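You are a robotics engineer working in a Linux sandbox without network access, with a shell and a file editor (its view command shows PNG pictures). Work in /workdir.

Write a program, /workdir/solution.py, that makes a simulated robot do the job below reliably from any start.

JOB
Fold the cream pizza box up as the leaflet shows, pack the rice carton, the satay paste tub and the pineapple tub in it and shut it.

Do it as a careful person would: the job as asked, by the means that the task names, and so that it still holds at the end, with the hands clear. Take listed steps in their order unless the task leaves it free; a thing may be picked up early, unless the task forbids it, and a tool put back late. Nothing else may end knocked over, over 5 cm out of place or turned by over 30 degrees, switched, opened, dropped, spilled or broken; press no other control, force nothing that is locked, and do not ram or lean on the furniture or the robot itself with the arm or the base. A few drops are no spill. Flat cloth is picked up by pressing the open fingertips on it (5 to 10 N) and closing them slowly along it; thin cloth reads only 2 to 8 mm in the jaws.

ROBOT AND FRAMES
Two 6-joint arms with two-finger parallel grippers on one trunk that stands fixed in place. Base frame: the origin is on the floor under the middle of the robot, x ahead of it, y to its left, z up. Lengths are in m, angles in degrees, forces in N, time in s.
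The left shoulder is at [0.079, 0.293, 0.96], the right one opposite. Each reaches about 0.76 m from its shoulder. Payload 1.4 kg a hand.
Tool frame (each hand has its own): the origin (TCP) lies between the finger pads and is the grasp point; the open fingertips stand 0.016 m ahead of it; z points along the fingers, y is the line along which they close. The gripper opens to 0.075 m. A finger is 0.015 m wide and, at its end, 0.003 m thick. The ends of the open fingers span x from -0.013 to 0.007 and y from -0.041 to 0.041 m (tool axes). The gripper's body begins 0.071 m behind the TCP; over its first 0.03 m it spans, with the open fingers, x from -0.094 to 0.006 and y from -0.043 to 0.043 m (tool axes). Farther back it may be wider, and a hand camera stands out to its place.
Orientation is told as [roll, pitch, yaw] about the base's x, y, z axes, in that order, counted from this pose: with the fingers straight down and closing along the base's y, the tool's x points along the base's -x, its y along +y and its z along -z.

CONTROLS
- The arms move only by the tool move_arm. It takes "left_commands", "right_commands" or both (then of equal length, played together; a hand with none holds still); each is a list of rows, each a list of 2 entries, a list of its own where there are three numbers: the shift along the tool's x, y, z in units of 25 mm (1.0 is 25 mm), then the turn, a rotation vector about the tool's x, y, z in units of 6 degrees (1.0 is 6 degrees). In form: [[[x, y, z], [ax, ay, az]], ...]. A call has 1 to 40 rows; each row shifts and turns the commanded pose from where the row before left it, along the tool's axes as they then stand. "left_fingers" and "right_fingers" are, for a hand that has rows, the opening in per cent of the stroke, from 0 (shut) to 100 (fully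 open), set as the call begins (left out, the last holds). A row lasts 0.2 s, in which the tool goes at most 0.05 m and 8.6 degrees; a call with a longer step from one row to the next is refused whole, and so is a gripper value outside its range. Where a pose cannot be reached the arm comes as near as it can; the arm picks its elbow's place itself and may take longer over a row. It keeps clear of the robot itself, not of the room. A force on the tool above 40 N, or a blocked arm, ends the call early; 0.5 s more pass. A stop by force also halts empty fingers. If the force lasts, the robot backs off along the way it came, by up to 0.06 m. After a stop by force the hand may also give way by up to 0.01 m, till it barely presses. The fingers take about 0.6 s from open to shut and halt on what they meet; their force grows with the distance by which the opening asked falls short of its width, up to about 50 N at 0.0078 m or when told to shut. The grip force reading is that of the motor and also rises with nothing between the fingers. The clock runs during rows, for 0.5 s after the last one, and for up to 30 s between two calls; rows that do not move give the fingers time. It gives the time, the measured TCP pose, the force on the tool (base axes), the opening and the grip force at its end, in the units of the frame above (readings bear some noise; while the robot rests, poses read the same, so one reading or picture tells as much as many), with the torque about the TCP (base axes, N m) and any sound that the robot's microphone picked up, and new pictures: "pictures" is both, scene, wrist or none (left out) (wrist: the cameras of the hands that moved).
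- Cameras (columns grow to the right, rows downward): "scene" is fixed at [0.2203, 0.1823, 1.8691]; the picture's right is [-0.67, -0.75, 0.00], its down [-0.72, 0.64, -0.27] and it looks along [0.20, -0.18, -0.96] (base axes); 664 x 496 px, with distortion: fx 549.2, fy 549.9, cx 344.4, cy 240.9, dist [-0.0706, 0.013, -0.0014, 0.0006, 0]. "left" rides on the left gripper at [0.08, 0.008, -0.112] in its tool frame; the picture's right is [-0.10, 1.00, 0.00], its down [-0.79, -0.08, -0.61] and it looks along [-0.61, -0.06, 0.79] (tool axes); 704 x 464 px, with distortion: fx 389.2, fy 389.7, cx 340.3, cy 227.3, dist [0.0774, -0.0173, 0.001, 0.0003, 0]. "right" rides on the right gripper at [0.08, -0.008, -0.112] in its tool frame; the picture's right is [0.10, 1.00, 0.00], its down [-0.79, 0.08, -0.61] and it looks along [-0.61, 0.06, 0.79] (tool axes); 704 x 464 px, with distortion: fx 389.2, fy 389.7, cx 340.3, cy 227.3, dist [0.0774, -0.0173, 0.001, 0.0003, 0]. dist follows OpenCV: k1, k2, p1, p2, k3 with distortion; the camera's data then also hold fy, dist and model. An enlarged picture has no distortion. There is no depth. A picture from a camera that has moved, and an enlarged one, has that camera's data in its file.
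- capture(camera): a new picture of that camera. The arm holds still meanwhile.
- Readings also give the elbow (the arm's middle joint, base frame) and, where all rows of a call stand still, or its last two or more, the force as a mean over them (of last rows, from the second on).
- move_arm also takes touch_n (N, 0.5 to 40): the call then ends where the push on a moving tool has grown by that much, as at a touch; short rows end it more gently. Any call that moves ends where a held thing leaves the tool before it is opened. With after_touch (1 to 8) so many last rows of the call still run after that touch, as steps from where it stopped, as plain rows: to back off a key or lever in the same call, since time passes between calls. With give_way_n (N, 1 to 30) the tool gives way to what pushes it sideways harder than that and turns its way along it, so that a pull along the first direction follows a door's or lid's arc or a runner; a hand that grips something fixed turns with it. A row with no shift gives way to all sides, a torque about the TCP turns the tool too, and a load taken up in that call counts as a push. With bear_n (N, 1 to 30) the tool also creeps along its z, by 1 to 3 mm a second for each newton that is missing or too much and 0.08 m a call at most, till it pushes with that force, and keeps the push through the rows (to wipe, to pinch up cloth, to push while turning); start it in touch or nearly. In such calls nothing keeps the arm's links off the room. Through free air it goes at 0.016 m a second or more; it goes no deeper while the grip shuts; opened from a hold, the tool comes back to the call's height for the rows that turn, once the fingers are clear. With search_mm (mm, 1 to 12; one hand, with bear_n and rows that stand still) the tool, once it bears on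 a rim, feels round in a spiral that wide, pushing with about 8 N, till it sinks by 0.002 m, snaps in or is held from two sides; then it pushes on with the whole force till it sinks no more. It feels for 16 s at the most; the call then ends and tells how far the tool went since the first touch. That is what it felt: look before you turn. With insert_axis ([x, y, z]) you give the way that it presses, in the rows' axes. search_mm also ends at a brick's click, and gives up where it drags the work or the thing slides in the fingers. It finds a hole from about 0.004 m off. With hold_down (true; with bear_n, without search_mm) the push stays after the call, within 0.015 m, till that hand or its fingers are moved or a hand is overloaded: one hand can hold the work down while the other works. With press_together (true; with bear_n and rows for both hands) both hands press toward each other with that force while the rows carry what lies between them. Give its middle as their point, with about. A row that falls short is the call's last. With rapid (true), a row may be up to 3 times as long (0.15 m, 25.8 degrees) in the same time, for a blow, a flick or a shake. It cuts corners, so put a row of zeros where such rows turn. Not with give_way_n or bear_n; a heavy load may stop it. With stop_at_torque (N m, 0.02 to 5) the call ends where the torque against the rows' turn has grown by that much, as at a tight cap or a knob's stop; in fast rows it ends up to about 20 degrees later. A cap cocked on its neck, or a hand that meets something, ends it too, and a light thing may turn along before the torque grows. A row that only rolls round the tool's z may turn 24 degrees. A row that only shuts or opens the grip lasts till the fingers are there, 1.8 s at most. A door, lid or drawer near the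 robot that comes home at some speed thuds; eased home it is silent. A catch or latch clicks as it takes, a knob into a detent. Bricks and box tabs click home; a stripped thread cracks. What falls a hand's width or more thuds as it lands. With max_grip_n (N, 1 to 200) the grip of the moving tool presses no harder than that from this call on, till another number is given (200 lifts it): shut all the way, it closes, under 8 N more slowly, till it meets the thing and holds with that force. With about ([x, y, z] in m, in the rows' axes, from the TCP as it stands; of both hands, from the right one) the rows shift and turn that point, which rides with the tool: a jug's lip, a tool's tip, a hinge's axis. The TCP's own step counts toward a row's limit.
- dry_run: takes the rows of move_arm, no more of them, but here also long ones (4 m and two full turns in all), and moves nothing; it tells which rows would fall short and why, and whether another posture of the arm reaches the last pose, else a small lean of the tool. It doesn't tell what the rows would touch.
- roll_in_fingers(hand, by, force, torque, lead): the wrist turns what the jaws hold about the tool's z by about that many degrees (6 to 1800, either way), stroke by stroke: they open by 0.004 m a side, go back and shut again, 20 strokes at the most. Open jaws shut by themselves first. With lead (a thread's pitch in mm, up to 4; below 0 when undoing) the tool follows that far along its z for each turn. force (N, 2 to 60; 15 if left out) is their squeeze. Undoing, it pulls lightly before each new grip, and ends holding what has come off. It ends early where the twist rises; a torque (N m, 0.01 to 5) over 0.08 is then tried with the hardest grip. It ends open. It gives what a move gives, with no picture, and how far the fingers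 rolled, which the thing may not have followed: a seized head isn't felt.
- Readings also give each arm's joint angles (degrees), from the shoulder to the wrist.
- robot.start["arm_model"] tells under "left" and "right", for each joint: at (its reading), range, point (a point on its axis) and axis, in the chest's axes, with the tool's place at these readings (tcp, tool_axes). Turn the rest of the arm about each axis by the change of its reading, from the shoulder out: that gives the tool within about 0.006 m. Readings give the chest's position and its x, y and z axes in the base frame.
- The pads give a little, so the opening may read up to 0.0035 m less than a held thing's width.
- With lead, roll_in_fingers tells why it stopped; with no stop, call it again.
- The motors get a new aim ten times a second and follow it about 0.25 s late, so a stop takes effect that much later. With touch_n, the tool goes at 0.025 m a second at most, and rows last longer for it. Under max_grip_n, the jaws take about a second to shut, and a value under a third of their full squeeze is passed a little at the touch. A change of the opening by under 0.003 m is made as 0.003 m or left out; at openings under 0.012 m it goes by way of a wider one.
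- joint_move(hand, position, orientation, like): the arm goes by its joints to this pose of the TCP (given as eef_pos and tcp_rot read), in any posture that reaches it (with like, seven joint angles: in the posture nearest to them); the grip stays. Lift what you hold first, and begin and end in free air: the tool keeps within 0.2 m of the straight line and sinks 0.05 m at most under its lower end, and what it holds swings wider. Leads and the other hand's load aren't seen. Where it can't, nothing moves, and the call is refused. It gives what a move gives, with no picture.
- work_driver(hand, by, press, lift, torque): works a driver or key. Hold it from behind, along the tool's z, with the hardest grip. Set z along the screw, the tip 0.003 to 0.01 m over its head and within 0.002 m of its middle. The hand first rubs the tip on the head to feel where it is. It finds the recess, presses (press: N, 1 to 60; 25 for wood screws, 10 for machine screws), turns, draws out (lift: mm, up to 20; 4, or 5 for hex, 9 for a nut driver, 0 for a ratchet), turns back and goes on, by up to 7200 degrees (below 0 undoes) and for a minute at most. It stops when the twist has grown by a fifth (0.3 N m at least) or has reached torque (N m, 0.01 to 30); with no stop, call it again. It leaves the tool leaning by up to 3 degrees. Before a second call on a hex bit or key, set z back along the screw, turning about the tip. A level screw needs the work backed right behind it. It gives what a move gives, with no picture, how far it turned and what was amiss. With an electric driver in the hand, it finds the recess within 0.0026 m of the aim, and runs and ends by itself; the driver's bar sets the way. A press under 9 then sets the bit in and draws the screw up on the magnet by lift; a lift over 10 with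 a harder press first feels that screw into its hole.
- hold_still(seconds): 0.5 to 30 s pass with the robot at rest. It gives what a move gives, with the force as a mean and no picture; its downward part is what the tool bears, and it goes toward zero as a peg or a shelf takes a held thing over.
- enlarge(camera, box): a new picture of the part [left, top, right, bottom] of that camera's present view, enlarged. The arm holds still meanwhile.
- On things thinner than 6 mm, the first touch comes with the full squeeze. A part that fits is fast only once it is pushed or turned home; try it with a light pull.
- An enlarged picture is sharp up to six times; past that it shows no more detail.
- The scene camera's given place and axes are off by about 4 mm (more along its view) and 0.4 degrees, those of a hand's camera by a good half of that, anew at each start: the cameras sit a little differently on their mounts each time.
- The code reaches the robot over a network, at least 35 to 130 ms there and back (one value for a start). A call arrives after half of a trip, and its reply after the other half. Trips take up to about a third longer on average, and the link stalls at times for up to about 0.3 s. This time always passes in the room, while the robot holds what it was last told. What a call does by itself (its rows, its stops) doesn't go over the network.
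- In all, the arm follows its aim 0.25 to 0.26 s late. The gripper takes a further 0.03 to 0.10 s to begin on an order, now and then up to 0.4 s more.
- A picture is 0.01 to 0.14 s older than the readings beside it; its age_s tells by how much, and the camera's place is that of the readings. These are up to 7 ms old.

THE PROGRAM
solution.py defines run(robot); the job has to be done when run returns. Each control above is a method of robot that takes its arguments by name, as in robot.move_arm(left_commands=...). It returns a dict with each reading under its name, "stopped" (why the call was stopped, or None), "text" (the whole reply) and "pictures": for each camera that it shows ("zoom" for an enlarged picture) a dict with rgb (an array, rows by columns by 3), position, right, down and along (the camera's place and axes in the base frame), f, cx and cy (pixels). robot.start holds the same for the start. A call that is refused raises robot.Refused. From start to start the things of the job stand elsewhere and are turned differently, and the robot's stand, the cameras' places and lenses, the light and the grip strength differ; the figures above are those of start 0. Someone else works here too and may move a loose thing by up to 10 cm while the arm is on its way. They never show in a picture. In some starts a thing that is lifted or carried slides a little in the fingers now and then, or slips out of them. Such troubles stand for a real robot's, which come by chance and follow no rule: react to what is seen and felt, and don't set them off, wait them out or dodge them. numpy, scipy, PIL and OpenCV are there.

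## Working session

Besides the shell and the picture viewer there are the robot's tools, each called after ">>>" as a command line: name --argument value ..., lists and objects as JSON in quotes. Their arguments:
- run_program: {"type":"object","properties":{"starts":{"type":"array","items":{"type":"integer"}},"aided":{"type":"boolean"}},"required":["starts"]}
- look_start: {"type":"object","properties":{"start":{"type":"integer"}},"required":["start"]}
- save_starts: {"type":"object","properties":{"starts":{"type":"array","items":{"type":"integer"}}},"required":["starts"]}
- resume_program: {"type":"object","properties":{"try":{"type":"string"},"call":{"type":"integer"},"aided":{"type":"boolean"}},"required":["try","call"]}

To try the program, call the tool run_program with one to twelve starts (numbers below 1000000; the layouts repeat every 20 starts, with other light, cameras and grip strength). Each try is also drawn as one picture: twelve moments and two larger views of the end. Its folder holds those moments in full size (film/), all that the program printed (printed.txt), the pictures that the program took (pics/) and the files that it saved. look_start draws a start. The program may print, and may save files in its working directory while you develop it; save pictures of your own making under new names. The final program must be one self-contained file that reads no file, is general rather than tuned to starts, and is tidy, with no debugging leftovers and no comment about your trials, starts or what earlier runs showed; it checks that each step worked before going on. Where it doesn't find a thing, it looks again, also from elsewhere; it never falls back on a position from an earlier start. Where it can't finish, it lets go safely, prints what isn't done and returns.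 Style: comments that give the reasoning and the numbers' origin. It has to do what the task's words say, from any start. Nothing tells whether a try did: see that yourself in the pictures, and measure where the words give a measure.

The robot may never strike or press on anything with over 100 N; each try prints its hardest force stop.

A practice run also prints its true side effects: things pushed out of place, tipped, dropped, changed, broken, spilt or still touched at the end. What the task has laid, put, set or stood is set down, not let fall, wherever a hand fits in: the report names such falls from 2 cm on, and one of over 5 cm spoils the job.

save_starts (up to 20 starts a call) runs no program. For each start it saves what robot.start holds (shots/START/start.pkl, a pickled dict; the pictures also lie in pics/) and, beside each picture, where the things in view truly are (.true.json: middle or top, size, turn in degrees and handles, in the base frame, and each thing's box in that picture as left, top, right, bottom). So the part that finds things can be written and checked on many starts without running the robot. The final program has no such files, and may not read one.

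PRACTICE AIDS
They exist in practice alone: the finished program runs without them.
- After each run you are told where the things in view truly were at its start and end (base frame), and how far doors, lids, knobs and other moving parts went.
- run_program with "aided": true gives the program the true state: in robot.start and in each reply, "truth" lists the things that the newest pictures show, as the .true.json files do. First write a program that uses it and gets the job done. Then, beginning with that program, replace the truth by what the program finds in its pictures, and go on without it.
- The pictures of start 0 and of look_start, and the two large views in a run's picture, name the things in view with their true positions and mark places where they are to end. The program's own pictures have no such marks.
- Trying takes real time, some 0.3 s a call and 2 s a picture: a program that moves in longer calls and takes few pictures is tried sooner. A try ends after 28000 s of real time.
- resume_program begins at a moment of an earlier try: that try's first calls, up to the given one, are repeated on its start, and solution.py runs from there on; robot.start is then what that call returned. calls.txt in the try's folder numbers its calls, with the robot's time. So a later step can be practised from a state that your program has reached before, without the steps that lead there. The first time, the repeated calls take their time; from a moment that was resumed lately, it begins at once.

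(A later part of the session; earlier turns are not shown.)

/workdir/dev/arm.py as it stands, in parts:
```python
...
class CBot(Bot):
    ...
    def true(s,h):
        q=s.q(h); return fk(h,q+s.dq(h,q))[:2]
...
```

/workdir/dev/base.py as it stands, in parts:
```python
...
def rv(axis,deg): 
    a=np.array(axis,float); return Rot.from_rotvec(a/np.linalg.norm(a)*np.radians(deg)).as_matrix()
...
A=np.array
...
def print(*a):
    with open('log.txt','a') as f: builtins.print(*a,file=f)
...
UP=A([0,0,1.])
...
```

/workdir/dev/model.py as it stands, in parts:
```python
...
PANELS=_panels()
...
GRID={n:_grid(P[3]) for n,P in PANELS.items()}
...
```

```bash
cd /workdir/dev; cat lidp.py; cat L.py; cat chk.py | head -60
```

```text
TRAY={'side-':90,'side+':90,'fear-':90,'fear+':90,'bear-':91,'bear+':91,'front':90,'top':90,'inner':90}
def lid_axes(F,st,s):
    """origin on wing s's crease at the lid's hinge; u toward the lid's middle, v inner normal, k along the crease"""
    Q,t=posed(st)['lid']; R=F.R@Q; return F.P(*(Q@[s*77,131.5,1.5]+t)),-s*R[:,0],R[:,2],R[:,1]
def swung(st,i): return {**st,'back':st['back']+.55*i,'lid':st['lid']+.45*i}
def twist_grid(F,st,s,lean,ph,io,d=26,k0=130):
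    p=np.zeros((len(ph),len(io),3)); R=np.zeros((len(ph),len(io),3,3))
    for j,i in enumerate(io):
        o,u,v,k=lid_axes(F,swung(st,i),s); w=-u*col(cosd(ph))+v*col(sind(ph))
        z=-(k*cosd(lean)+w*sind(lean)); x=-w*cosd(lean)+k*sind(lean); R[:,j]=np.stack([x,np.cross(z,x),z],-1); p[:,j]=o+(w*d+k*k0)/1000-z*.016
    return p,R
def flap_grid(F,st,c,lean,ph,io,d=16):
    p=np.zeros((len(ph),len(io),3)); R=np.zeros((len(ph),len(io),3,3))
    for j,i in enumerate(io):
        Q,t=posed(swung(st,i))['lid']; X=F.R@Q; w=X[:,1]*col(cosd(ph))+X[:,2]*col(sind(ph)); e=c*X[:,0]
        z=-w*cosd(lean)-e*sind(lean); x=e*cosd(lean)-w*sind(lean); R[:,j]=np.stack([x,np.cross(z,x),z],-1); p[:,j]=F.P(*(Q@[c*10,294.6,1.5]+t))+w*d/1000-z*.016
    return p,R
def best_path(m,io):
    """cheapest path through the grid, one row a step"""
    cost=np.clip(20-m,0,None)**2+(m<3)*1e4+abs(io)*.5; V=cost[0]+(io!=0)*1e6; back=[]
    for r in cost[1:]:
        T=A([V,np.r_[V[1:],1e9]+3,np.r_[1e9,V[:-1]]+3]); back.append(np.arange(len(io))+A([0,1,-1])[T.argmin(0)]); V=r+T.min(0)
    j=[V.argmin()]
    for b in back[::-1]: j.append(b[j[-1]])
    j=A(j[::-1]); return j,m[np.arange(len(j)),j].min()
def margin(h,p,R,gap=.01):
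    q,m=vik(h,p,R); return np.minimum(m,body_gap(h,vcaps(h,q,gap))*1000+5)
def front_grip(F,lean=25,c=-1,x=0,z=20):
    e=c*F.ex; R=tool(-UP*cosd(lean)-e*sind(lean),e); return F.P(x,-83,z)-R@A(T0),R
def lift_way(F,st,angs,deep,follow,tilt,gap=.06,lean=0,H=3.5):
    g,R,sg=pads(-F.ey,(tilt,),(lean,)); i=int(np.argmin(R[:,:,0]@F.ex)); R=R[i]; tip=A([0,sg[i]*gap/2,.015]); way=[]; a0=angs[0]
    for a in angs:
        Q,t=posed({'back':min(a,90),'lid':max(a-90,0)})['flap']; Rr=rv(F.ex,follow*(a-a0))@R; n=F.R@Q[:,2]; k=F.R@Q[:,1]; w=np.clip((a-70)/20,0,1)
        P=F.P(*(Q@[0,331,1]+t))+(Rr[:,2]*(1-w)-k*w)*deep/1000
        way.append((P-Rr@tip,Rr,-k*H*np.interp(a,[30,75],[1,0])+n*min(1.4,(a-a0)*.12),tip))
    return way
LID=('back','lid','flap','wing-','wing+')
def hold_front(b,F,N=8):
    p,R=front_grip(F); travel(b,'right',p+UP*.05,R,50); b.move('right',(p+UP*.03,R)); b.settle('right'); b.move('right',(p,R),step=.01); b.move('right',(p,R),0,hold=3,max_grip_n=30)
    b.move('right',(p,R,-UP*N,T0),step=.01); b.tips('right',F)
def raise_lid(b,F,a0,top,cams=('left',)):
    h='left'; flat=a0<3
    way=lift_way(F,{},[0,1.5,3,5,8,12,17,23,30,top],0,.55,4) if flat else lift_way(F,{},[a0,a0+2,a0+5]+list(np.arange(a0+10,top,7.))+[top],12,-.28,16,.035)
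    p,R,f,tip=way[0]; out=F.ey
    travel(b,h,p+out*.007+UP*.03,R,80 if flat else 47); b.move(h,(p+out*.007+UP*.008,R)); b.settle(h)
    b.move(h,[(p+out*.007,R),(p+out*.007,R,-UP*2*flat,tip)],step=.003); b.move(h,(p,R,f-UP*2*flat,tip),step=.004); b.tips(h,F)
    for i in range(1,len(way),3):
        b.move(h,way[i:i+3],step=.012); b.tips(h,F); shot(b,F,f'lid{top}_{i}',*LID,cams=cams)
    back=way[:len(way)//3:-1]; p,R=back[-1][:2]
    b.move(h,[x[:2] for x in back]+[(p+out*.03,R),(p+out*.03+UP*.04,R)],step=.03)
def carry(b,F,G,N=0):
    n=int(max(abs(G.yaw-F.yaw)/6,np.linalg.norm(G.c-F.c)/.015))+1
    b.move('right',[front_grip(Frame(F.c+(G.c-F.c)*k/n,F.yaw+(G.yaw-F.yaw)*k/n),z=22) for k in range(n+1)]); b.settle('right'); b.move('right',(*front_grip(G),-UP*N,T0))
def twist(b,F,st,n,top,lean,cams=('left',),**kw):
    h='left'; a0=st.get(n,0); ph=np.linspace(a0,top,int((top-a0)/8)+2); io=np.arange(-36,25,6)
    p,R=flap_grid(F,st,-1,lean,ph,io,**kw) if n=='flap' else twist_grid(F,st,1 if n[-1]=='+' else -1,lean,ph,io,**kw)
    j,m=best_path(margin(h,p,R),io); way=[(p[i,k],R[i,k]) for i,k in enumerate(j)]; print('twist',n,'margin',round(m),io[j]); p,R=way[0]; z=R[:,2]
    travel(b,h,p-z*.05,R,45,top=p[2]+.05); b.move(h,(p-z*.03,R)); b.settle(h); b.move(h,(p,R),step=.01); b.settle(h,1); shot(b,F,f'{n}0',*LID,cams=cams); b.move(h,(p,R),0,hold=4,max_grip_n=200); b.tips(h,F)
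    for i in range(1,len(way),3):
        b.move(h,way[i:i+3],step=.012); b.tips(h,F,f'{ph[min(i+2,len(ph)-1)]:.0f}'); print('      M',A(b.last[h+'_moment']),'rot err',round(ang(b.true(h)[1],b.want[h][1]),1)); shot(b,F,f'{n}{i}',*LID,cams=cams)
    back=[w for w,a in zip(way,ph) if a>.6*(top-20)][::-1]; p,R=back[-1]
    b.move(h,back); b.move(h,(p,R),35,hold=2); b.move(h,(p-R[:,2]*.06,R),step=.015); shot(b,F,f'{n}rel',*LID,cams=cams)
def again(robot,cal=14):
    b=CBot(robot,CAL[cal]); b.cmd=dict(CMD); return b
def panel_grip(F,st,n,spot,toward,cam,tilt=0):
    """hand pose with the tips at spot (flat mm) of panel n; the fingers point along the flat direction toward (deg), the camera to side cam"""
    Q,t=posed(st)[n]; X=F.R@Q; z=X@A([cosd(toward),sind(toward),0]); x=cam*np.cross(X[:,2],z); R=np.stack([x,np.cross(z,x),z],1)
    return F.P(*(Q@[*spot,1.5]+t))-z*.016,R
def between(keys,step=8):
    out=[keys[0]]
    for a,c in zip(keys,keys[1:]):
        n=int(max(abs(c[k]-a[k]) for k in a)/step)+1; out+=[{k:a[k]+(c[k]-a[k])*i/n for k in a} for i in range(1,n+1)]
    return out
def S(*a): return dict(zip(('back','lid','flap'),a))
def pick_flap_grip(F,sts,other):
    best=None
    for cam in (-1,1):
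        for lean in (-40,-25,-12,0,12,25,40):
            for x in (-30,0,30):
                w=[panel_grip(F,s,'flap',(x,307),-90+lean,cam) for s in sts]; p,R=A([a for a,_ in w]),A([a for _,a in w]); q,m=vik('left',p,R); C=vcaps('left',q,.003)
                m=min(m.min(),body_gap('left',C).min()*1000+5); d=vapart(C,other).min()*1000; sc=min(m,20)+min(d,30)*.5-abs(lean)*.1-abs(x)*.02
                if best is None or sc>best[0]: best=sc,w,(cam,lean,x,round(m),round(d))
    print('flap grip',best[2]); return best[1]
def drive_flap(b,F,keys,nback,tag):
    h='left'; sts=between(keys); way=pick_flap_grip(F,sts,vcaps('right',b.q('right'),.009)); p,R=way[0]; z=R[:,2]
    travel(b,h,p-z*.06,R,45,top=p[2]+.06); b.move(h,(p-z*.03,R)); b.settle(h); b.move(h,(p,R),step=.01); b.settle(h,1); shot(b,F,f'{tag}0',*LID,cams=(h,)); b.move(h,(p,R),0,hold=4,max_grip_n=200); b.tips(h,F)
    for i in range(1,len(way),3):
        b.move(h,way[i:i+3],step=.012); b.settle(h,1,tol=.003); b.tips(h,F,str({k:round(v) for k,v in sts[min(i+2,len(sts)-1)].items()})); shot(b,F,f'{tag}{i}',*LID,cams=('scene',))
    p,R=way[-1]; b.move(h,(p,R),35,hold=2); b.move(h,(p-R[:,2]*.06,R),step=.015); shot(b,F,f'{tag}rel',*LID,cams=(h,))
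def grasp(P,az,lean):
    e=A([cosd(az),sind(az),0]); R=tool(-UP*cosd(lean)-e*sind(lean),e); return P-R@A(T0),R
def pack(b,F,name,spot,azs,tipz=13):
    h='right'; c=A(b.T[name]['centre']); P=A([c[0],c[1],.749+tipz/1000]); best=None
    for lean in (25,32):
        put=grasp(F.P(*spot,3+tipz),F.yaw+180,lean)
        for az in azs:
            get=grasp(P,az,lean); m=min(ik(h,*get)[1],ik(h,*put)[1],ik(h,get[0]+UP*.08,get[1])[1],25)-lean*.1-abs(ik(h,*get)[0][5])*.02
            if best is None or m>best[0]: best=m,get,put,az,lean
    m,(p,R),(q,Q),az,lean=best; print('pack',name,round(m),az,lean)
    travel(b,h,p+UP*.06,R,100); b.move(h,(p+UP*.035,R)); b.settle(h); b.move(h,(p,R),step=.01); b.settle(h,1); b.move(h,(p,R),0,hold=4,max_grip_n=15); b.tips(h,F); g=b.last['right_finger_gap']; print('gap',g)
    travel(b,h,q+UP*.07,Q,top=.85); b.move(h,(q+UP*.05,Q)); b.settle(h); b.move(h,(q+UP*.004,Q),step=.01); b.settle(h,1); b.move(h,(q,Q,-UP*2,T0),step=.004); b.tips(h,F)
    b.move(h,(q,Q),(g+.008)/.075*100,hold=2); b.move(h,(q+UP*.07,Q),step=.015); b.snap('right','r'+name[:4]); print('   placed',F.inv(A(b.T[name]['centre'])),b.T[name]['yaw'],'box',b.T['box']['centre'],b.T['box']['yaw'])
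def lid_pose(i): bk=np.interp(i,[20,45,125],[10,22,90]); return {'back':bk,'lid':i-bk}
def shut(b,F,st):
    g,R,_=pads(F.ey,(45,),(0,)); Rr=R[np.argmin(R[:,:,0]@F.ex)]; g,R,_=pads(-F.ey,(45,),(0,)); Rl=R[np.argmin(R[:,:,0]@F.ex)]
    r=lambda y,z,fy=0,fz=0:(F.P(-30,y,z)-Rr@A(T0),Rr,F.R@A([0,fy,fz]),A(T0))
    def l(i,N=None,away=0):
        Q,t=posed(lid_pose(i))['lid']; k=np.interp(i,[45,85,130],[151,132,142]); n=F.R@Q[:,2]; lean=(163-k)*np.tan(np.radians(max(0,63-i)))
        return F.P(*(Q@[40,131.5+k,-2-lean-away]+t))-Rl@A(T0),Rl,n*(np.interp(i,[41,100,160],[.3,1.8,2.5]) if N is None else N),A(T0)
    print('margins',[round(ik('left',*l(i)[:2])[1]) for i in (41,90,130,180)],round(ik('right',*r(-83,48)[:2])[1]))
    travel(b,'right',*r(-83,80)[:2],0); b.move('right',r(-83,56)); b.settle('right'); b.move('right',[r(-83,48),r(-83,48,0,-7)],step=.005); b.tips('right',F)
    i0=st['back']+st['lid']; p,R=l(i0,0,10)[:2]; travel(b,'left',p-R[:,2]*.06,R,0); b.move('left',(p,R)); b.settle('left',1)
    for a,c in ((i0,70),(70,100),(100,120),(120,130),(130,140),(140,150),(150,161)):
        b.move('left',[l(i) for i in np.linspace(a,c,5)[1:]],step=.012); b.tips('left',F,str(c)); shot(b,F,f'shut{c}',*LID,cams=('right',))
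        if np.linalg.norm(b.last['left_ft_force'])>12: raise SystemError('jam')
    b.move('right',r(-83,51),step=.01); b.move('right',[r(-78,51,1.5),r(-71,51,3.5)],step=.005); b.tips('right',F); shot(b,F,'push',*LID,cams=('right',))
    for c in (165,169,173):
        b.move('left',l(c,3),step=.005); b.tips('left',F,str(c)); shot(b,F,f'shut{c}',*LID,cams=('right',))
    b.move('right',[r(-85,54),r(-120,90)],step=.01); shot(b,F,'off',*LID,cams=('right',))
    for N in (4,8,12):
        b.move('left',l(180,N),step=.008); b.tips('left',F,f'N{N}'); shot(b,F,f'down{N}',*LID,cams=('right',))
    b.move('left',[l(180,0),l(180,0,40)],step=.005); shot(b,F,'free',*LID,cams=('right',)); park(b,'left','right'); b.r.hold_still(seconds=20)
def tilted(F,a):
    G=Frame(F.c,F.yaw); Q=rv(F.ex,a); piv=F.P(0,-88,0); G.c=piv+Q@(F.c-piv); G.R=Q@F.R; G.ey=G.R[:,1]; return G
def front_grip(F,lean=25,c=-1,x=0,z=20):
    e=c*F.ex; R=tool(-F.R[:,2]*cosd(lean)-e*sind(lean),e); return F.P(x,-83,z)-R@A(T0),R

def carry(b,F,G,t0=0,t1=0,N=0):
    n=int(max(abs(G.yaw-F.yaw)/6,np.linalg.norm(G.c-F.c)/.015,abs(t1-t0)/4))+1
    b.move('right',[front_grip(tilted(Frame(F.c+(G.c-F.c)*k/n,F.yaw+(G.yaw-F.yaw)*k/n),t0+(t1-t0)*k/n),z=21) for k in range(n+1)]); b.settle('right'); b.move('right',(*front_grip(tilted(G,t1)),-UP*N,T0))
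def tframe(b,tl):
    bx=b.T['box']; G=tilted(Frame(bx['centre'],bx['yaw']),tl); print('tilt',bx['tilt'],'z',bx['centre'][2],G.P(0,0,1.5)[2]); G.c=G.c+A(bx['centre'])-G.P(0,0,1.5); return G
def shut(b,F,st):
    g,R,_=pads(F.ey,(29,),(0,)); Rr=R[np.argmin(R[:,:,0]@F.ex)]; g,R,_=pads(-F.ey,(45,),(0,)); Rl=R[np.argmin(R[:,:,0]@F.ex)]
    r=lambda y,z,fy=0,fz=0:(F.P(-30,y,z)-Rr@A(T0),Rr,F.R@A([0,fy,fz]),A(T0))
    def l(i,N=None,away=0):
        Q,t=posed(lid_pose(i))['lid']; k=np.interp(i,[45,90,130],[151,115,120]); n=F.R@Q[:,2]; lean=(163-k)*np.tan(np.radians(max(0,63-i)))
        return F.P(*(Q@[40,131.5+k,-2-lean-away]+t))-Rl@A(T0),Rl,n*(np.interp(i,[41,100,160],[.3,1.8,2.5]) if N is None else N),A(T0)
    travel(b,'right',*r(-85,80)[:2],0); b.move('right',r(-85,56)); b.settle('right'); b.move('right',[r(-85,48),r(-85,48,0,-7)],step=.005); b.tips('right',F)
    i0=st['back']+st['lid']; p,R=l(i0,0,10)[:2]; travel(b,'left',p-R[:,2]*.06,R,0); b.move('left',(p,R)); b.settle('left',1)
    for a,c in ((i0,70),(70,100),(100,130),(130,150),(150,163)):
        b.move('left',[l(i) for i in np.linspace(a,c,7)[1:]],step=.012); b.tips('left',F,str(c)); shot(b,F,f'shut{c}',*LID,cams=('right',))
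        if np.linalg.norm(b.last['left_ft_force'])>12: raise SystemError('jam')
    b.move('right',r(-87,59),step=.01); b.tips('right',F); b.move('right',[r(-80,57,2,-1),r(-71,53,4,-1)],step=.005); b.tips('right',F); shot(b,F,'push',*LID,cams=('right',))
    for c in (166,169,172):
        b.move('left',l(c,4),step=.005); b.tips('left',F,str(c)); b.tips('right',F); shot(b,F,f'shut{c}',*LID,cams=('right',))
    b.move('right',[r(-85,54),r(-120,90)],step=.01); shot(b,F,'off',*LID,cams=('right',))
    for N in (4,8,12):
        b.move('left',l(180,N),step=.008); b.tips('left',F,f'N{N}'); shot(b,F,f'down{N}',*LID,cams=('right',))
    b.move('left',[l(180,0),l(180,0,40)],step=.005); shot(b,F,'free',*LID,cams=('right',)); park(b,'left','right'); b.r.hold_still(seconds=20)
def shut(b,F,st):
    g,R,_=pads(F.ey,(15,),(0,)); Rr=R[np.argmin(R[:,:,0]@F.ex)]; g,R,_=pads(-F.ey,(45,),(0,)); Rl=R[np.argmin(R[:,:,0]@F.ex)]
    r=lambda y,z,fy=0,fz=0:(F.P(-15,y,z)-Rr@A(T0),Rr,F.R@A([0,fy,fz]),A(T0))
    def l(i,N=None,away=0,fy=0):
        Q,t=posed(lid_pose(i))['lid']; k=np.interp(i,[45,115,130],[151,88,90]); n=F.R@Q[:,2]; lean=(163-k)*np.tan(np.radians(max(0,63-i)))
        return F.P(*(Q@[25,131.5+k,-2-lean-away]+t))-Rl@A(T0),Rl,n*(np.interp(i,[41,100,160],[.3,1.8,3]) if N is None else N)+F.ey*fy,A(T0)
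    travel(b,'right',*r(-95,70)[:2],0); b.move('right',r(-95,30)); b.settle('right'); b.move('right',r(-92,30),step=.005); b.tips('right',F)
    i0=st['back']+st['lid']; p,R=l(i0,0,10)[:2]; travel(b,'left',p-R[:,2]*.06,R,0); b.move('left',(p,R)); b.settle('left',1)
    for a,c in ((i0,70),(70,100),(100,132),(132,150),(150,163)):
        if a==132: b.move('right',[r(-112,35),r(-112,60)]); b.settle('right')
        b.move('left',[l(i) for i in np.linspace(a,c,7)[1:]],step=.012); b.tips('left',F,str(c)); shot(b,F,f'shut{c}',*LID,cams=('right',))
        if np.linalg.norm(b.last['left_ft_force'])>12: raise SystemError('jam')
    b.move('right',r(-96,60),step=.005); b.tips('right',F); b.move('left',l(164,4,0,-2)); shot(b,F,'pre',*LID,cams=('right',))
    def each(i,k): b.tips('right',F,f'{i} {k}'); shot(b,F,f'push{i}',*LID,cams=('right',))
    lead(b,'right',[r(*x)+((0,0,0),) for x in ((-87,58,2,-1),(-78,55,3,-1),(-70,53,4,-1))],tol=.002,each=each)
    for c in (166,169,172):
        b.move('left',l(c,5,0,-2),step=.005); b.tips('left',F,str(c)); b.tips('right',F); shot(b,F,f'shut{c}',*LID,cams=('right',))
    b.move('right',[r(-85,54),r(-120,90)],step=.01); shot(b,F,'off',*LID,cams=('right',))
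    for N in (4,8,12):
        b.move('left',l(180,N),step=.008); b.tips('left',F,f'N{N}'); shot(b,F,f'down{N}',*LID,cams=('right',))
    b.move('left',[l(180,0),l(180,0,40)],step=.005); shot(b,F,'free',*LID,cams=('right',)); park(b,'left','right'); b.r.hold_still(seconds=20)
import glob,json,time
for _f in ('base','kin','vk','model','pnp','arm','plan','exe','lidp','caps','chk'): exec(open(f'/workdir/dev/{_f}.py').read())
print=builtins.print
# offline checker + renderer
from scipy.spatial import ConvexHull
CAPS=[(0,0,[-35,-35,-250],[-15,7,-35],35),(0,0,[0,-9,9],[-5,11,7],39),(1,0,[-5,21,-54],[-15,-9,-24],28),(1,0,[-72,0,-1],[8,0,-2],33),(2,0,[0,0,0],[0,0,60],30),
 (3,0,[-91,-46,-83],[-91,46,-83],3),(3,0,[-44,-44,-96],[-44,44,-96],3),(3,0,[-4,-45,-77],[-4,45,-77],3),(3,0,[-91,-46,-83],[-4,-45,-77],3),(3,0,[-91,46,-83],[-4,45,-77],3),(3,0,[-21,0,-134],[79,0,-118],6),(3,0,[86,0,-110],[97,0,-124],12)]
for s in (-1,1): CAPS+=[(3,s,[8,2*s,18],[-3,16*s,-48],2),(3,s,[-3,4*s,14],[-88,11*s,-48],2),(3,s,[13,29*s,-43],[-96,24*s,-53],2),(3,s,[0,3*s,14],[-96,24*s,-53],2),(3,s,[5,3*s,14],[10,27*s,-45],2)]
_CL=A([c[0] for c in CAPS]); _CS=A([c[1] for c in CAPS]); _CP=A([[c[2],c[3]] for c in CAPS])/1000.; _CR=A([c[4] for c in CAPS])/1000.
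def caps(h,p,R,g=0):
    Lk=links(h,p,R); O=A([l[0] for l in Lk])[_CL]; Q=A([l[1] for l in Lk])[_CL]; P=_CP.copy(); P[:,:,1]+=(_CS*g/2)[:,None]
    return np.einsum('cij,ckj->cki',Q,P)+O[:,None]
def apart(l,r):
    a=caps('left',*l); b=caps('right',*r)
    d=segdist(a[:,None,0],a[:,None,1],b[None,:,0],b[None,:,1])-_CR[:,None]-_CR[None]
    k=np.unravel_index(d.argmin(),d.shape); return round(d.min()*1000),(int(k[0]),int(k[1]))
def _cyl(a,b,r,n=10):
    a,b=A(a,float),A(b,float); z=unit(b-a); x=unit(np.cross(z,[.3,.5,.8])); y=np.cross(z,x); c=[r*(np.cos(t)*x+np.sin(t)*y) for t in np.arange(n)*2*np.pi/n]
    return A([e+k for e in (a,b) for k in c])
def solids(h,p,R,g=0):
    out=[]; T=lambda v:p+A(v)@R.T/1000
    for s in (-1,1):
        y=lambda v:s*(g*500+v)
        out.append(T([(6,y(0),16),(-6,y(0),16),(6,y(3),16),(-6,y(3),16),(7,y(0),-50),(7,y(25),-50),(-94,y(0),-35),(-94,y(0),-52),(-94,y(22),-36),(-94,y(25),-52)]))
    out.append(T([(x,y,z) for x in (-94,6) for y in (-43,43) for z in (-55,-101)]))
    out.append(T(_cyl((-44,0,-101),(-44,0,-190),30)))
    out.append(T([(x,y,z) for x in (70,100) for y in (-21,21) for z in (-105,-135)])); out.append(T(_cyl((-21,0,-134),(79,0,-122),8)))
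    c=caps(h,p,R,g); q,_,_,(S,E,J4,W)=ik(h,p,R)
    out+=[_cyl(*c[3],.033),_cyl(J4,W,.028),_cyl(E,J4,.033),_cyl(S,E,.035)]
    return out
def low(h,p,R,g=0): return round((min(s[:,2].min() for s in solids(h,p,R,g)[2:8])-.74)*1000)
def check(h,p,R,g=0):
    q,m,reach,_=ik(h,p,R); return f'{h[0]} q {q.round(0)} m {m:.0f} reach {reach*1000:.0f} low {low(h,p,R,g)}'
def box_solids(F,angles):
    out=[]
    for n,(Q,t) in posed(angles).items():
        v=A([(x,y,z) for x,y in PANELS[n][3] for z in (0,TH)])@Q.T+t; out.append(F.c+v@F.R.T/1000)
    return out
def render(groups,look,az,el,size=500,span=.5):
    d=A([cosd(el)*cosd(az),cosd(el)*sind(az),sind(el)]); rt=unit(np.cross(UP,d)); up=np.cross(d,rt); sc=size/span
    im=np.full((size,size,3),235,np.uint8); zb=np.full((size,size),-9.); yy,xx=np.mgrid[:size,:size]
    for col,ss in groups:
        for v in ss:
            H=ConvexHull(v,qhull_options='QJ'); P=np.c_[(v-look)@rt*sc+size/2,-(v-look)@up*sc+size/2,(v-look)@d]
            for tri,eq in zip(H.simplices,H.equations):
                if eq[:3]@d<=1e-3: continue
                a=P[tri]; x0,y0=np.clip(np.floor(a[:,:2].min(0)).astype(int),0,size); x1,y1=np.clip(np.ceil(a[:,:2].max(0)).astype(int)+1,0,size)
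                M=np.c_[a[:,:2],np.ones(3)]
                if x1<=x0 or y1<=y0 or abs(np.linalg.det(M))<1e-3: continue
                w=np.stack([xx[y0:y1,x0:x1],yy[y0:y1,x0:x1],np.ones((y1-y0,x1-x0))],-1)@np.linalg.inv(M); z=w@a[:,2]; m=(w.min(-1)>=-1e-6)&(z>zb[y0:y1,x0:x1])
                zb[y0:y1,x0:x1][m]=z[m]; im[y0:y1,x0:x1][m]=np.clip(A(col)*(.55+.3*eq[:3]@d+.25*eq[:3]@unit([.3,.2,1])),0,255)
    e=(abs(cv2.Laplacian(zb,cv2.CV_64F))>.004); im[e]//=2
    return im
def scene(F,angles,l=None,r=None,views=((180,35),(-90,20),(180,89)),**kw):
    G=[((120,190,235),box_solids(F,angles))]
    if l: G.append(((220,150,120),solids('left',*l)))
    if r: G.append(((130,200,130),solids('right',*r)))
    return np.hstack([render(G,F.c+[0,0,.06],a+F.yaw,e,**kw) for a,e in views])
```

```bash
cd /workdir; ls runs | tail -20; ls -la --time-style=full-iso runs/056_start14 | head -40; ls runs/056_start14/pics | head; tail -3 runs/056_start14/calls.txt | cut -c1-200; ls shots/3 shots/3/pics; du -sh runs; df -h . | tail -1
```

```text
039_start14
040_start14
041_start14
042_start14
043_start14
044_start14
045_start14
046_start14
047_start14
048_start14
049_start14
050_start14
051_start14
052_start14
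053_start14
054_start14
055_start14
056_start14
057_start14
058_start14
total 74840
drwxr-xr-x  4 agent agent    4096 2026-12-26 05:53:03.846672969 +0000 .
drwxr-xr-x 60 agent agent    4096 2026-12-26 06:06:41.054638057 +0000 ..
-rw-r--r--  1 agent agent   15512 1970-01-01 00:00:00.000000000 +0000 calls.txt
-rw-r--r--  1 agent agent  245520 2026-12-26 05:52:08.198675346 +0000 data.pkl
drwxr-xr-x  2 agent agent    4096 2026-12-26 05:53:03.826672970 +0000 film
-rw-r--r--  1 agent agent 1333669 1970-01-01 00:00:00.000000000 +0000 film.png
-rw-r--r--  1 agent agent  980596 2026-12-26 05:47:09.019736629 +0000 lflap0.pkl
-rw-r--r--  1 agent agent  421200 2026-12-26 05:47:09.014688128 +0000 lflap0.png
-rw-r--r--  1 agent agent  980596 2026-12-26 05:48:21.126586129 +0000 lflaprel.pkl
-rw-r--r--  1 agent agent  386756 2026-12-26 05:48:21.122685047 +0000 lflaprel.png
-rw-r--r--  1 agent agent   12128 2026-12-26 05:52:23.734674683 +0000 log.txt
-rw-r--r--  1 agent agent  980596 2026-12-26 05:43:37.362522042 +0000 lwing+0.pkl
-rw-r--r--  1 agent agent  422866 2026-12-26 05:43:37.358697170 +0000 lwing+0.png
-rw-r--r--  1 agent agent  980596 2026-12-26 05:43:47.022825262 +0000 lwing+1.pkl
-rw-r--r--  1 agent agent  428079 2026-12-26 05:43:47.018696757 +0000 lwing+1.png
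-rw-r--r--  1 agent agent  980596 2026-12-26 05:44:01.863561126 +0000 lwing+10.pkl
-rw-r--r--  1 agent agent  406771 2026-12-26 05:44:01.858696123 +0000 lwing+10.png
-rw-r--r--  1 agent agent  980596 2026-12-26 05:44:06.691703561 +0000 lwing+13.pkl
-rw-r--r--  1 agent agent  428520 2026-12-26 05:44:06.686695917 +0000 lwing+13.png
-rw-r--r--  1 agent agent  980596 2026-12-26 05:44:11.848133081 +0000 lwing+16.pkl
-rw-r--r--  1 agent agent  441805 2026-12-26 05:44:11.842695697 +0000 lwing+16.png
-rw-r--r--  1 agent agent  980596 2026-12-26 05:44:18.749577202 +0000 lwing+19.pkl
-rw-r--r--  1 agent agent  434723 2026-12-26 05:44:18.746695402 +0000 lwing+19.png
-rw-r--r--  1 agent agent  980596 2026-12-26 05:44:22.124018655 +0000 lwing+22.pkl
-rw-r--r--  1 agent agent  433222 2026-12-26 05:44:22.118695258 +0000 lwing+22.png
-rw-r--r--  1 agent agent  980596 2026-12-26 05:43:51.558239194 +0000 lwing+4.pkl
-rw-r--r--  1 agent agent  420987 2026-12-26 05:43:51.554696563 +0000 lwing+4.png
-rw-r--r--  1 agent agent  980596 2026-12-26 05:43:56.516763005 +0000 lwing+7.pkl
-rw-r--r--  1 agent agent  406098 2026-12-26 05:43:56.510696352 +0000 lwing+7.png
-rw-r--r--  1 agent agent  980596 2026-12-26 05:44:38.860565013 +0000 lwing+rel.pkl
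-rw-r--r--  1 agent agent  420688 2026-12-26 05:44:38.854694543 +0000 lwing+rel.png
-rw-r--r--  1 agent agent  980596 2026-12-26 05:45:16.445441302 +0000 lwing-0.pkl
-rw-r--r--  1 agent agent  434299 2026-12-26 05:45:16.442692937 +0000 lwing-0.png
-rw-r--r--  1 agent agent  980596 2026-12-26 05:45:26.742882935 +0000 lwing-1.pkl
-rw-r--r--  1 agent agent  443318 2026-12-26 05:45:26.738692497 +0000 lwing-1.png
-rw-r--r--  1 agent agent  980596 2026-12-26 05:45:45.384494898 +0000 lwing-10.pkl
-rw-r--r--  1 agent agent  442123 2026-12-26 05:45:45.378691701 +0000 lwing-10.png
-rw-r--r--  1 agent agent  980596 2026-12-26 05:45:51.858098130 +0000 lwing-13.pkl
-rw-r--r--  1 agent agent  444032 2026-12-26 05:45:51.854691424 +0000 lwing-13.png
573_right.json
573_right.png
574_scene.json
574_scene.png
579_right.json
579_right.png
580_scene.json
580_scene.png
588_left.json
588_left.png
753 983.4 s capture
754 983.6 s capture
755 983.7 s enlarge
shots/3:
pics
start.pkl

shots/3/pics:
000_left.json
000_left.png
000_left.true.json
000_right.json
000_right.png
000_right.true.json
000_scene.json
000_scene.png
000_scene.true.json
2.0G	runs
/dev/vda        252G  3.5G   78G   5% /
```

```bash
cd /workdir; python3 -c "
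import json
t=json.load(open('shots/3/pics/000_scene.true.json'))
t=t['things'] if isinstance(t,dict) else t
for x in t: print(x)
"; cat shots/3/pics/000_scene.json | head -c 1500
```

```text
{'name': 'cream pizza box', 'centre': [0.443, 0.187, 0.742], 'size': [0.163, 0.173, 0.003], 'yaw': -1.0, 'tilt': 0, 'foot_top_z': [0.74, 0.743], 'box': [232, 194, 347, 312]}
{'name': 'rice carton', 'centre': [0.367, -0.111, 0.764], 'size': [0.11, 0.05, 0.03], 'yaw': 86.0, 'tilt': 0, 'foot_top_z': [0.749, 0.779], 'box': [386, 96, 417, 131]}
{'name': 'cream pizza box inside', 'top': [0.443, 0.189, 0.743], 'size': [0.136, 0.136], 'yaw': -1.0}
{'name': 'satay paste tub', 'centre': [0.54, -0.123, 0.765], 'size': [0.052, 0.052, 0.033], 'yaw': 86.0, 'tilt': 0, 'foot_top_z': [0.749, 0.782], 'box': [300, 74, 327, 92]}
{'name': 'pineapple tub', 'centre': [0.455, -0.117, 0.765], 'size': [0.052, 0.052, 0.033], 'yaw': 86.0, 'tilt': 0, 'foot_top_z': [0.749, 0.782], 'box': [341, 92, 353, 99]}
{'name': 'cream pizza box left side', 'centre': [0.339, 0.189, 0.742], 'moves': 'turns', 'axis': [0.02, 1.0, 0.0], 'pivot': [0.362, 0.189, 0.742], 'now': -0.0, 'shut_open': [90.0, 0.0], 'box': [313, 238, 374, 320]}
{'name': 'cream pizza box left front ear', 'centre': [0.337, 0.077, 0.742], 'handles': [[0.346, 0.055, 0.742]], 'moves': 'turns', 'axis': [-1.0, 0.02, 0.0], 'pivot': [0.337, 0.106, 0.742], 'now': -0.0, 'shut_open': [90.0, 0.0], 'box': [371, 214, 381, 238]}
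{'name': 'rice kit board', 'centre': [0.455, -0.117, 0.744], 'size': [0.15, 0.25, 0.009], 'yaw': 86.0, 'tilt': 0, 'foot_top_z': [0.74, 0.749], 'box': [280, 59, 425, 138]}
{'name': 'cream pizza box front wall', 'centre': [0.441, 0.078, 0.742], 'moves': 'turns', 'axis': [-1.0, 0.02, 0.0], 'pivot': [0.442, 0.1, 0.742], 'now': -0.0, 'shut_open': [90.0, 0.0], 'box': [274, 173, 339, 218]}
{'name': 'cream pizza box wall top', 'centre': [0.441, 0.052, 0.742], 'moves': 'turns', 'axis': [-1.0, 0.02, 0.0], 'pivot': [0.441, 0.055, 0.742], 'now': 0.0, 'shut_open': [90.0, 0.0], 'box': [286, 172, 312, 185]}
{'name': 'cream pizza box left back ear', 'centre': [0.341, 0.298, 0.742], 'handles': [[0.351, 0.316, 0.742]], 'moves': 'turns', 'axis': [1.0, -0.02, 0.0], 'pivot': [0.34, 0.272, 0.742], 'now': -0.0, 'shut_open': [90.0, 0.0], 'box': [302, 311, 335, 345]}
{'name': 'cream pizza box inner wall', 'centre': [0.44, 0.026, 0.742], 'handles': [[0.44, 0.012, 0.741]], 'moves': 'turns', 'axis': [-1.0, 0.02, 0.0], 'pivot': [0.441, 0.049, 0.742], 'now': 0.0, 'shut_open': [90.0, 0.0], 'box': [288, 153, 317, 181]}
{'name': 'cream pizza box back wall', 'centre': [0.445, 0.296, 0.742], 'moves': 'turns', 'axis': [1.0, -0.02, 0.0], 'pivot': [0.445, 0.274, 0.742], 'now': -0.0, 'shut_open': [90.0, 0.0], 'box': [221, 275, 312, 335]}
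{'name': 'cream pizza box right side', 'centre': [0.547, 0.185, 0.742], 'moves': 'turns', 'axis': [-0.02, -1.0, 0.0], 'pivot': [0.525, 0.186, 0.742], 'now': -0.0, 'shut_open': [90.0, 0.0], 'box': [212, 186, 274, 273]}
{'name': 'cream pizza box right front ear', 'centre': [0.545, 0.073, 0.742], 'handles': [[0.541, 0.051, 0.742]], 'moves': 'turns', 'axis': [-1.0, 0.02, 0.0], 'pivot': [0.547, 0.102, 0.742], 'now': -0.0, 'shut_open': [90.0, 0.0], 'box': [254, 163, 286, 194]}
{'name': 'cream pizza box left lid wing', 'centre': [0.353, 0.405, 0.741], 'handles': [[0.341, 0.415, 0.741]], 'moves': 'turns', 'axis': [0.02, 1.0, 0.0], 'pivot': [0.37, 0.402, 0.741], 'now': 0.0, 'shut_open': [90.0, 0.0], 'box': [260, 337, 307, 417]}
{"position": [0.2387, 0.3858, 1.7402], "right": [-0.9155, -0.4023, 0.0], "down": [-0.3874, 0.8817, -0.2695], "along": [0.1084, -0.2467, -0.963], "f": 554.4, "cx": 344.4, "cy": 240.9, "fy": 555.1, "dist": [-0.0706, 0.013, -0.0014, 0.0006, 0], "model": "radial", "age_s": 0.084}
```

View /workdir/v/top.png

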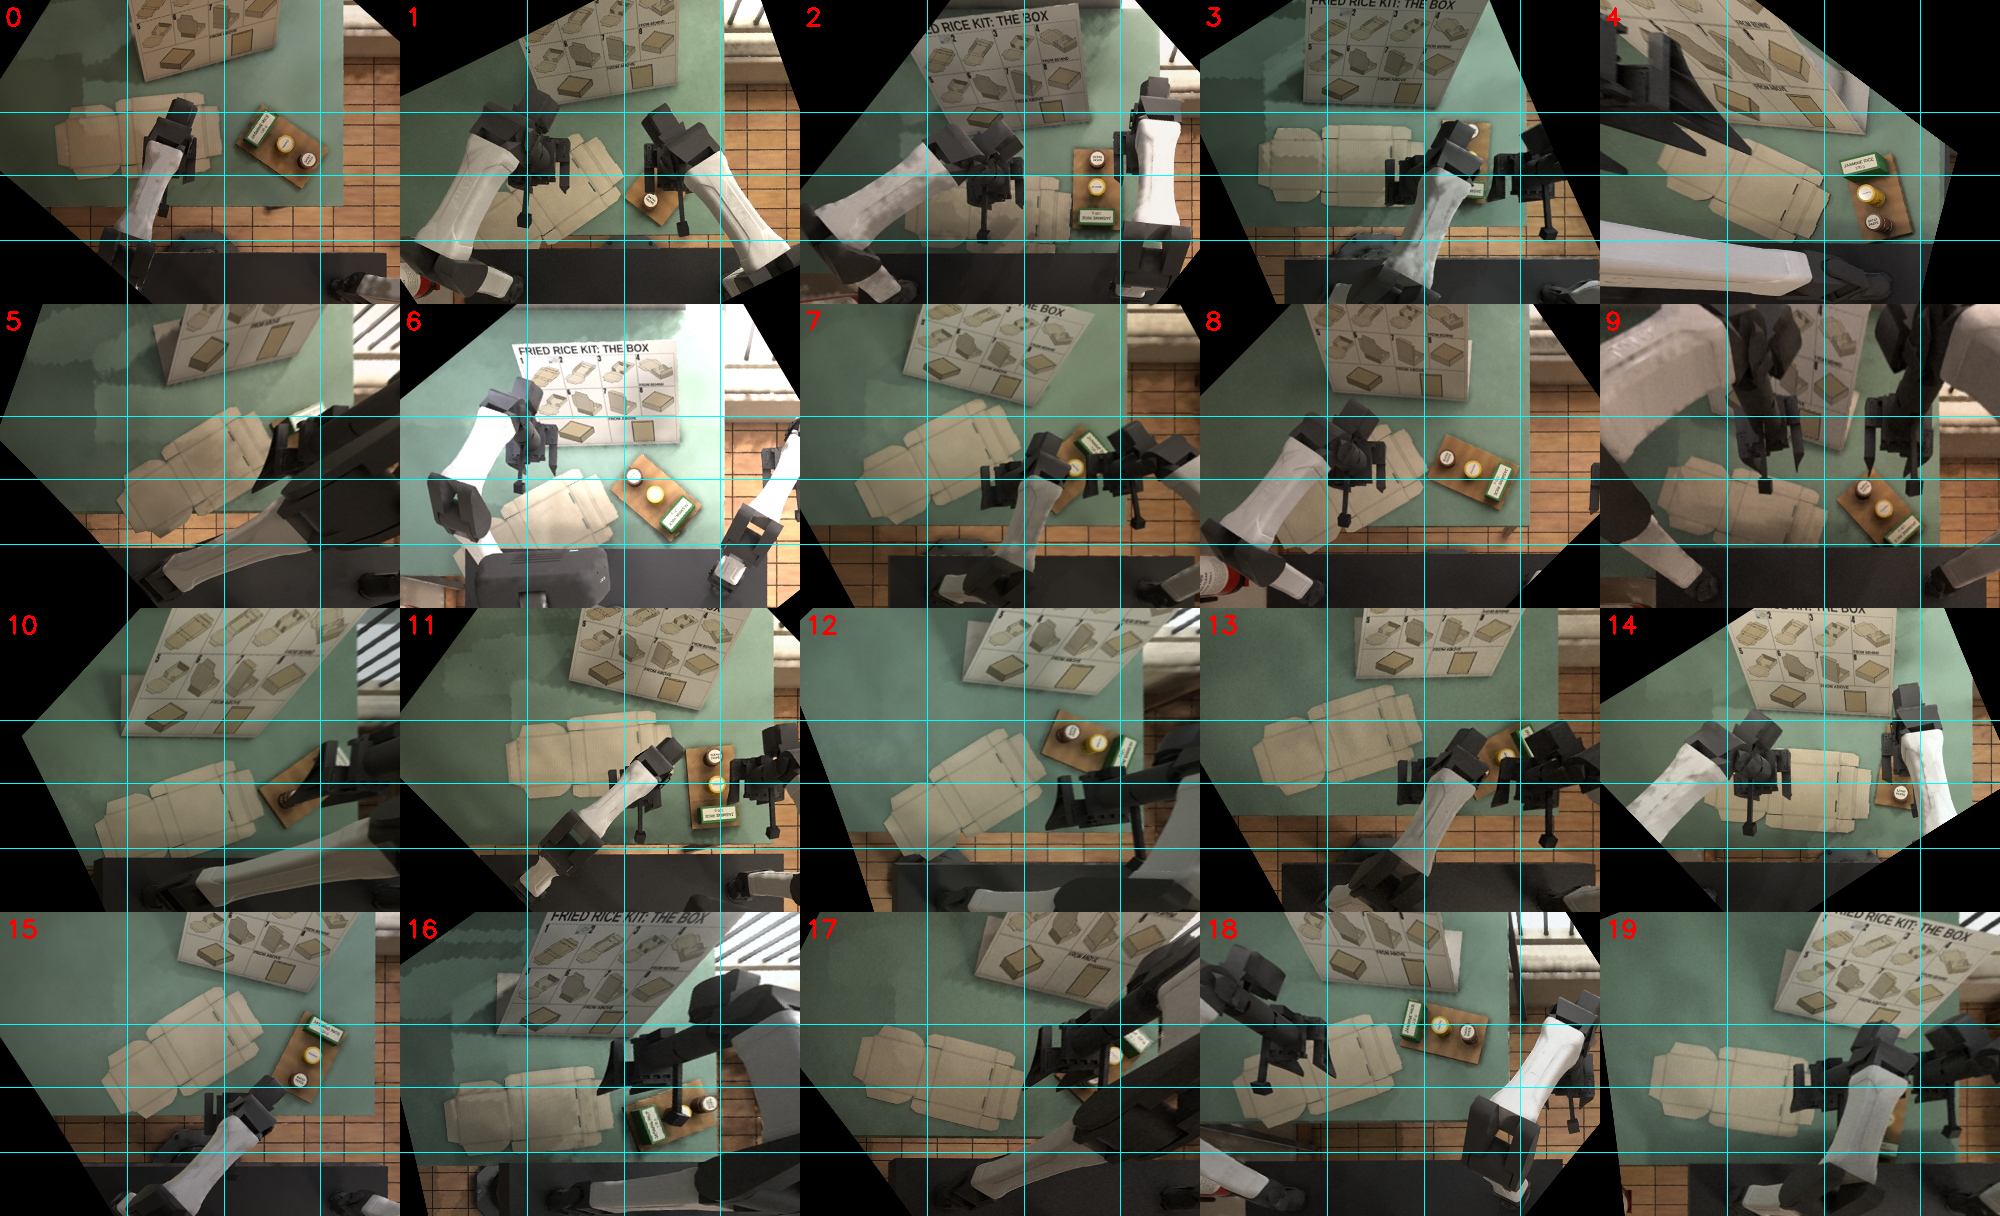

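```bash
cd /workdir; cat > dev/lay.py <<'EOF'
LAY={0:(.303,(.697,.247),(.762,-.175)),1:(.17,(.615,.24),(.675,-.175)),2:(.16,(.53,.21),(.575,-.206)),3:(.244,(.628,.378),(.612,-.05)),4:(.19,(.59,.28),(.531,-.131)),5:(.297,(.69,.181),(.8,-.22)),6:(.19,(.51,.26),(.516,-.175)),7:(.26,(.737,.372),(.628,-.037)),8:(.256,(.666,.287),(.644,-.137)),9:(.2,(.56,.35),(.497,-.066)),10:(.17,(.553,.325),(.544,-.097)),11:(.215,(.725,.172),(.628,-.237)),12:(.247,(.728,.194),(.678,-.228)),13:(.303,(.731,.21),(.74,-.21)),14:(.2,(.625,.21),(.61,-.206)),15:(.315,(.8,.144),(.697,-.262)),16:(.16,(.572,.397),(.556,-.034)),17:(.25,(.753,.153),(.637,-.253)),18:(.284,(.744,.319),(.697,-.106)),19:(.17,(.65,.153),(.55,-.253))}
def truth0(s):
    T={}
    for c in ('scene','left','right'):
        t=json.load(open(f'/workdir/shots/{s}/pics/000_{c}.true.json')); t=t['things'] if isinstance(t,dict) else t
        for x in t: T[x['name']]=x
    return T
EOF
cat > /tmp/a.py <<'EOF'
exec(open('/workdir/dev/L.py').read()); exec(open('/workdir/dev/lay.py').read())
pts=np.vstack([GRID[n] for n in PANELS])[::3,:2]/1000
for s in range(20):
    T=truth0(s); B=T['rice kit board']; bc=A(B['centre'][:2]); Rb=rv(UP,B['yaw'])[:2,:2]; e,l0,l1=LAY[s]; l0,l1=A(l0),A(l1)
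    out=[]
    for yaw in (-30,-15,0,15,30):
        R=rv(UP,yaw)[:2,:2]; row=[]
        for x in (.34,.38,.42):
            for y in np.arange(-.05,.35,.005):
                P=pts@R.T+[x,y]; d=(abs((P-bc)@Rb)-[.075,.125]).max(1).min()
                if d>.012 and y>bc[1]: break
            row.append(y)
        out.append(' '.join(f'{v:5.2f}' for v in row))
    print(f'{s:2d} edge {e:.2f} leaf@.1 {np.interp(.1,[l1[1],l0[1]],[l1[0],l0[0]]):.2f} |',' | '.join(out))
EOF
python3 /tmp/a.py
```

```text
Traceback (most recent call last):
  File "/tmp/a.py", line 4, in <module>
    T=truth0(s); B=T['rice kit board']; bc=A(B['centre'][:2]); Rb=rv(UP,B['yaw'])[:2,:2]; e,l0,l1=LAY[s]; l0,l1=A(l0),A(l1)
                   ~^^^^^^^^^^^^^^^^^^
KeyError: 'rice kit board'
```

```bash
cd /workdir; cat >> dev/lay.py <<'EOF'
BOARD={0:(.489,-.174,-34),1:(.375,-.138,-127),2:(.364,-.222,89),3:(.455,-.117,86),4:(.323,-.188,-75),5:(.488,-.268,-66),6:(.344,-.106,139),7:(.428,-.134,-138),8:(.421,-.142,156),9:(.296,-.184,132),10:(.404,-.243,-145),11:(.379,-.275,95),12:(.52,-.186,157),13:(.476,-.233,-151),14:(.454,-.256,-99),15:(.487,-.256,-117),16:(.305,-.115,20),17:(.482,-.232,-133),18:(.576,-.072,-14),19:(.293,-.165,79)}
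BLANK={0:(.525,.201,5),1:(.347,.187,35),2:(.286,.045,-3),3:(.443,.187,-1),4:(.346,.159,-24),5:(.455,.017,31),6:(.266,.206,28),7:(.481,.209,27),8:(.403,.192,30),9:(.286,.176,-17),10:(.329,.076,18),11:(.484,.032,5),12:(.405,.131,32),13:(.555,.2,17),14:(.385,.036,-4),15:(.535,.075,31),16:(.326,.243,6),17:(.419,.192,-14),18:(.477,.255,19),19:(.381,.211,-9)}
EOF
sed -i "s/T=truth0(s); B=T\['rice kit board'\];/B=dict(centre=BOARD[s][:2],yaw=BOARD[s][2]);/" /tmp/a.py; python3 /tmp/a.py
```

```text
 0 edge 0.30 leaf@.1 0.72 | -0.00  0.06  0.12 |  0.04  0.10  0.15 |  0.07  0.12  0.17 |  0.09  0.14  0.16 |  0.11  0.13  0.15
 1 edge 0.17 leaf@.1 0.64 |  0.20  0.19  0.16 |  0.20  0.18  0.18 |  0.19  0.19  0.18 |  0.20  0.18  0.16 |  0.19  0.17  0.14
 2 edge 0.16 leaf@.1 0.54 |  0.06  0.06  0.06 |  0.06  0.06  0.06 |  0.05  0.05  0.05 |  0.06  0.06  0.06 |  0.06  0.06  0.06
 3 edge 0.24 leaf@.1 0.62 |  0.16  0.17  0.17 |  0.17  0.17  0.17 |  0.16  0.16  0.16 |  0.17  0.17  0.17 |  0.17  0.17  0.17
 4 edge 0.19 leaf@.1 0.56 |  0.09  0.10  0.11 |  0.11  0.12  0.12 |  0.11  0.12  0.11 |  0.10  0.11  0.12 |  0.11  0.12  0.11
 5 edge 0.30 leaf@.1 0.71 | -0.05 -0.03 -0.01 | -0.03 -0.02  0.00 | -0.02 -0.01  0.01 | -0.03 -0.01  0.01 | -0.03 -0.01  0.00
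 6 edge 0.19 leaf@.1 0.51 |  0.23  0.23  0.24 |  0.24  0.24  0.23 |  0.24  0.23  0.23 |  0.23  0.24  0.23 |  0.25  0.22  0.22
 7 edge 0.26 leaf@.1 0.66 |  0.18  0.20  0.21 |  0.19  0.22  0.21 |  0.21  0.21  0.21 |  0.19  0.21  0.22 |  0.20  0.22  0.20
 8 edge 0.26 leaf@.1 0.66 |  0.17  0.19  0.21 |  0.18  0.21  0.20 |  0.20  0.20  0.20 |  0.19  0.20  0.21 |  0.19  0.21  0.19
 9 edge 0.20 leaf@.1 0.52 |  0.14  0.16  0.13 |  0.16  0.15  0.14 |  0.15  0.15  0.15 |  0.16  0.15  0.13 |  0.14  0.14  0.10
10 edge 0.17 leaf@.1 0.55 |  0.08  0.09  0.11 |  0.09  0.11  0.10 |  0.10  0.10  0.10 |  0.09  0.10  0.11 |  0.10  0.10  0.10
11 edge 0.21 leaf@.1 0.71 | -0.00  0.00  0.01 |  0.00  0.01  0.01 | -0.00  0.00  0.01 |  0.00  0.01  0.01 |  0.01  0.01  0.01
12 edge 0.25 leaf@.1 0.72 | -0.04  0.03  0.10 | -0.03  0.06  0.14 |  0.03  0.11  0.15 |  0.07  0.13  0.14 |  0.10  0.12  0.14
13 edge 0.30 leaf@.1 0.73 |  0.04  0.07  0.09 |  0.05  0.08  0.10 |  0.07  0.09  0.11 |  0.07  0.09  0.10 |  0.06  0.08  0.10
14 edge 0.20 leaf@.1 0.62 |  0.02  0.04  0.04 |  0.04  0.04  0.03 |  0.03  0.04  0.03 |  0.04  0.04  0.04 |  0.04  0.03  0.03
15 edge 0.32 leaf@.1 0.79 |  0.02  0.06  0.06 |  0.05  0.07  0.07 |  0.06  0.07  0.06 |  0.05  0.06  0.07 |  0.06  0.08  0.06
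16 edge 0.16 leaf@.1 0.56 |  0.23  0.23  0.20 |  0.23  0.22  0.21 |  0.22  0.23  0.21 |  0.23  0.20  0.20 |  0.21  0.21  0.15
17 edge 0.25 leaf@.1 0.74 |  0.03  0.08  0.10 |  0.06  0.08  0.12 |  0.08  0.11  0.11 |  0.09  0.09  0.11 |  0.08  0.10  0.12
18 edge 0.28 leaf@.1 0.72 | -0.01  0.08  0.15 | -0.05  0.03  0.18 | -0.04  0.12  0.22 |  0.04  0.18  0.24 |  0.09  0.21  0.23
19 edge 0.17 leaf@.1 0.64 |  0.11  0.11  0.10 |  0.11  0.10  0.09 |  0.11  0.10  0.10 |  0.11  0.11  0.10 |  0.10  0.10  0.08
```

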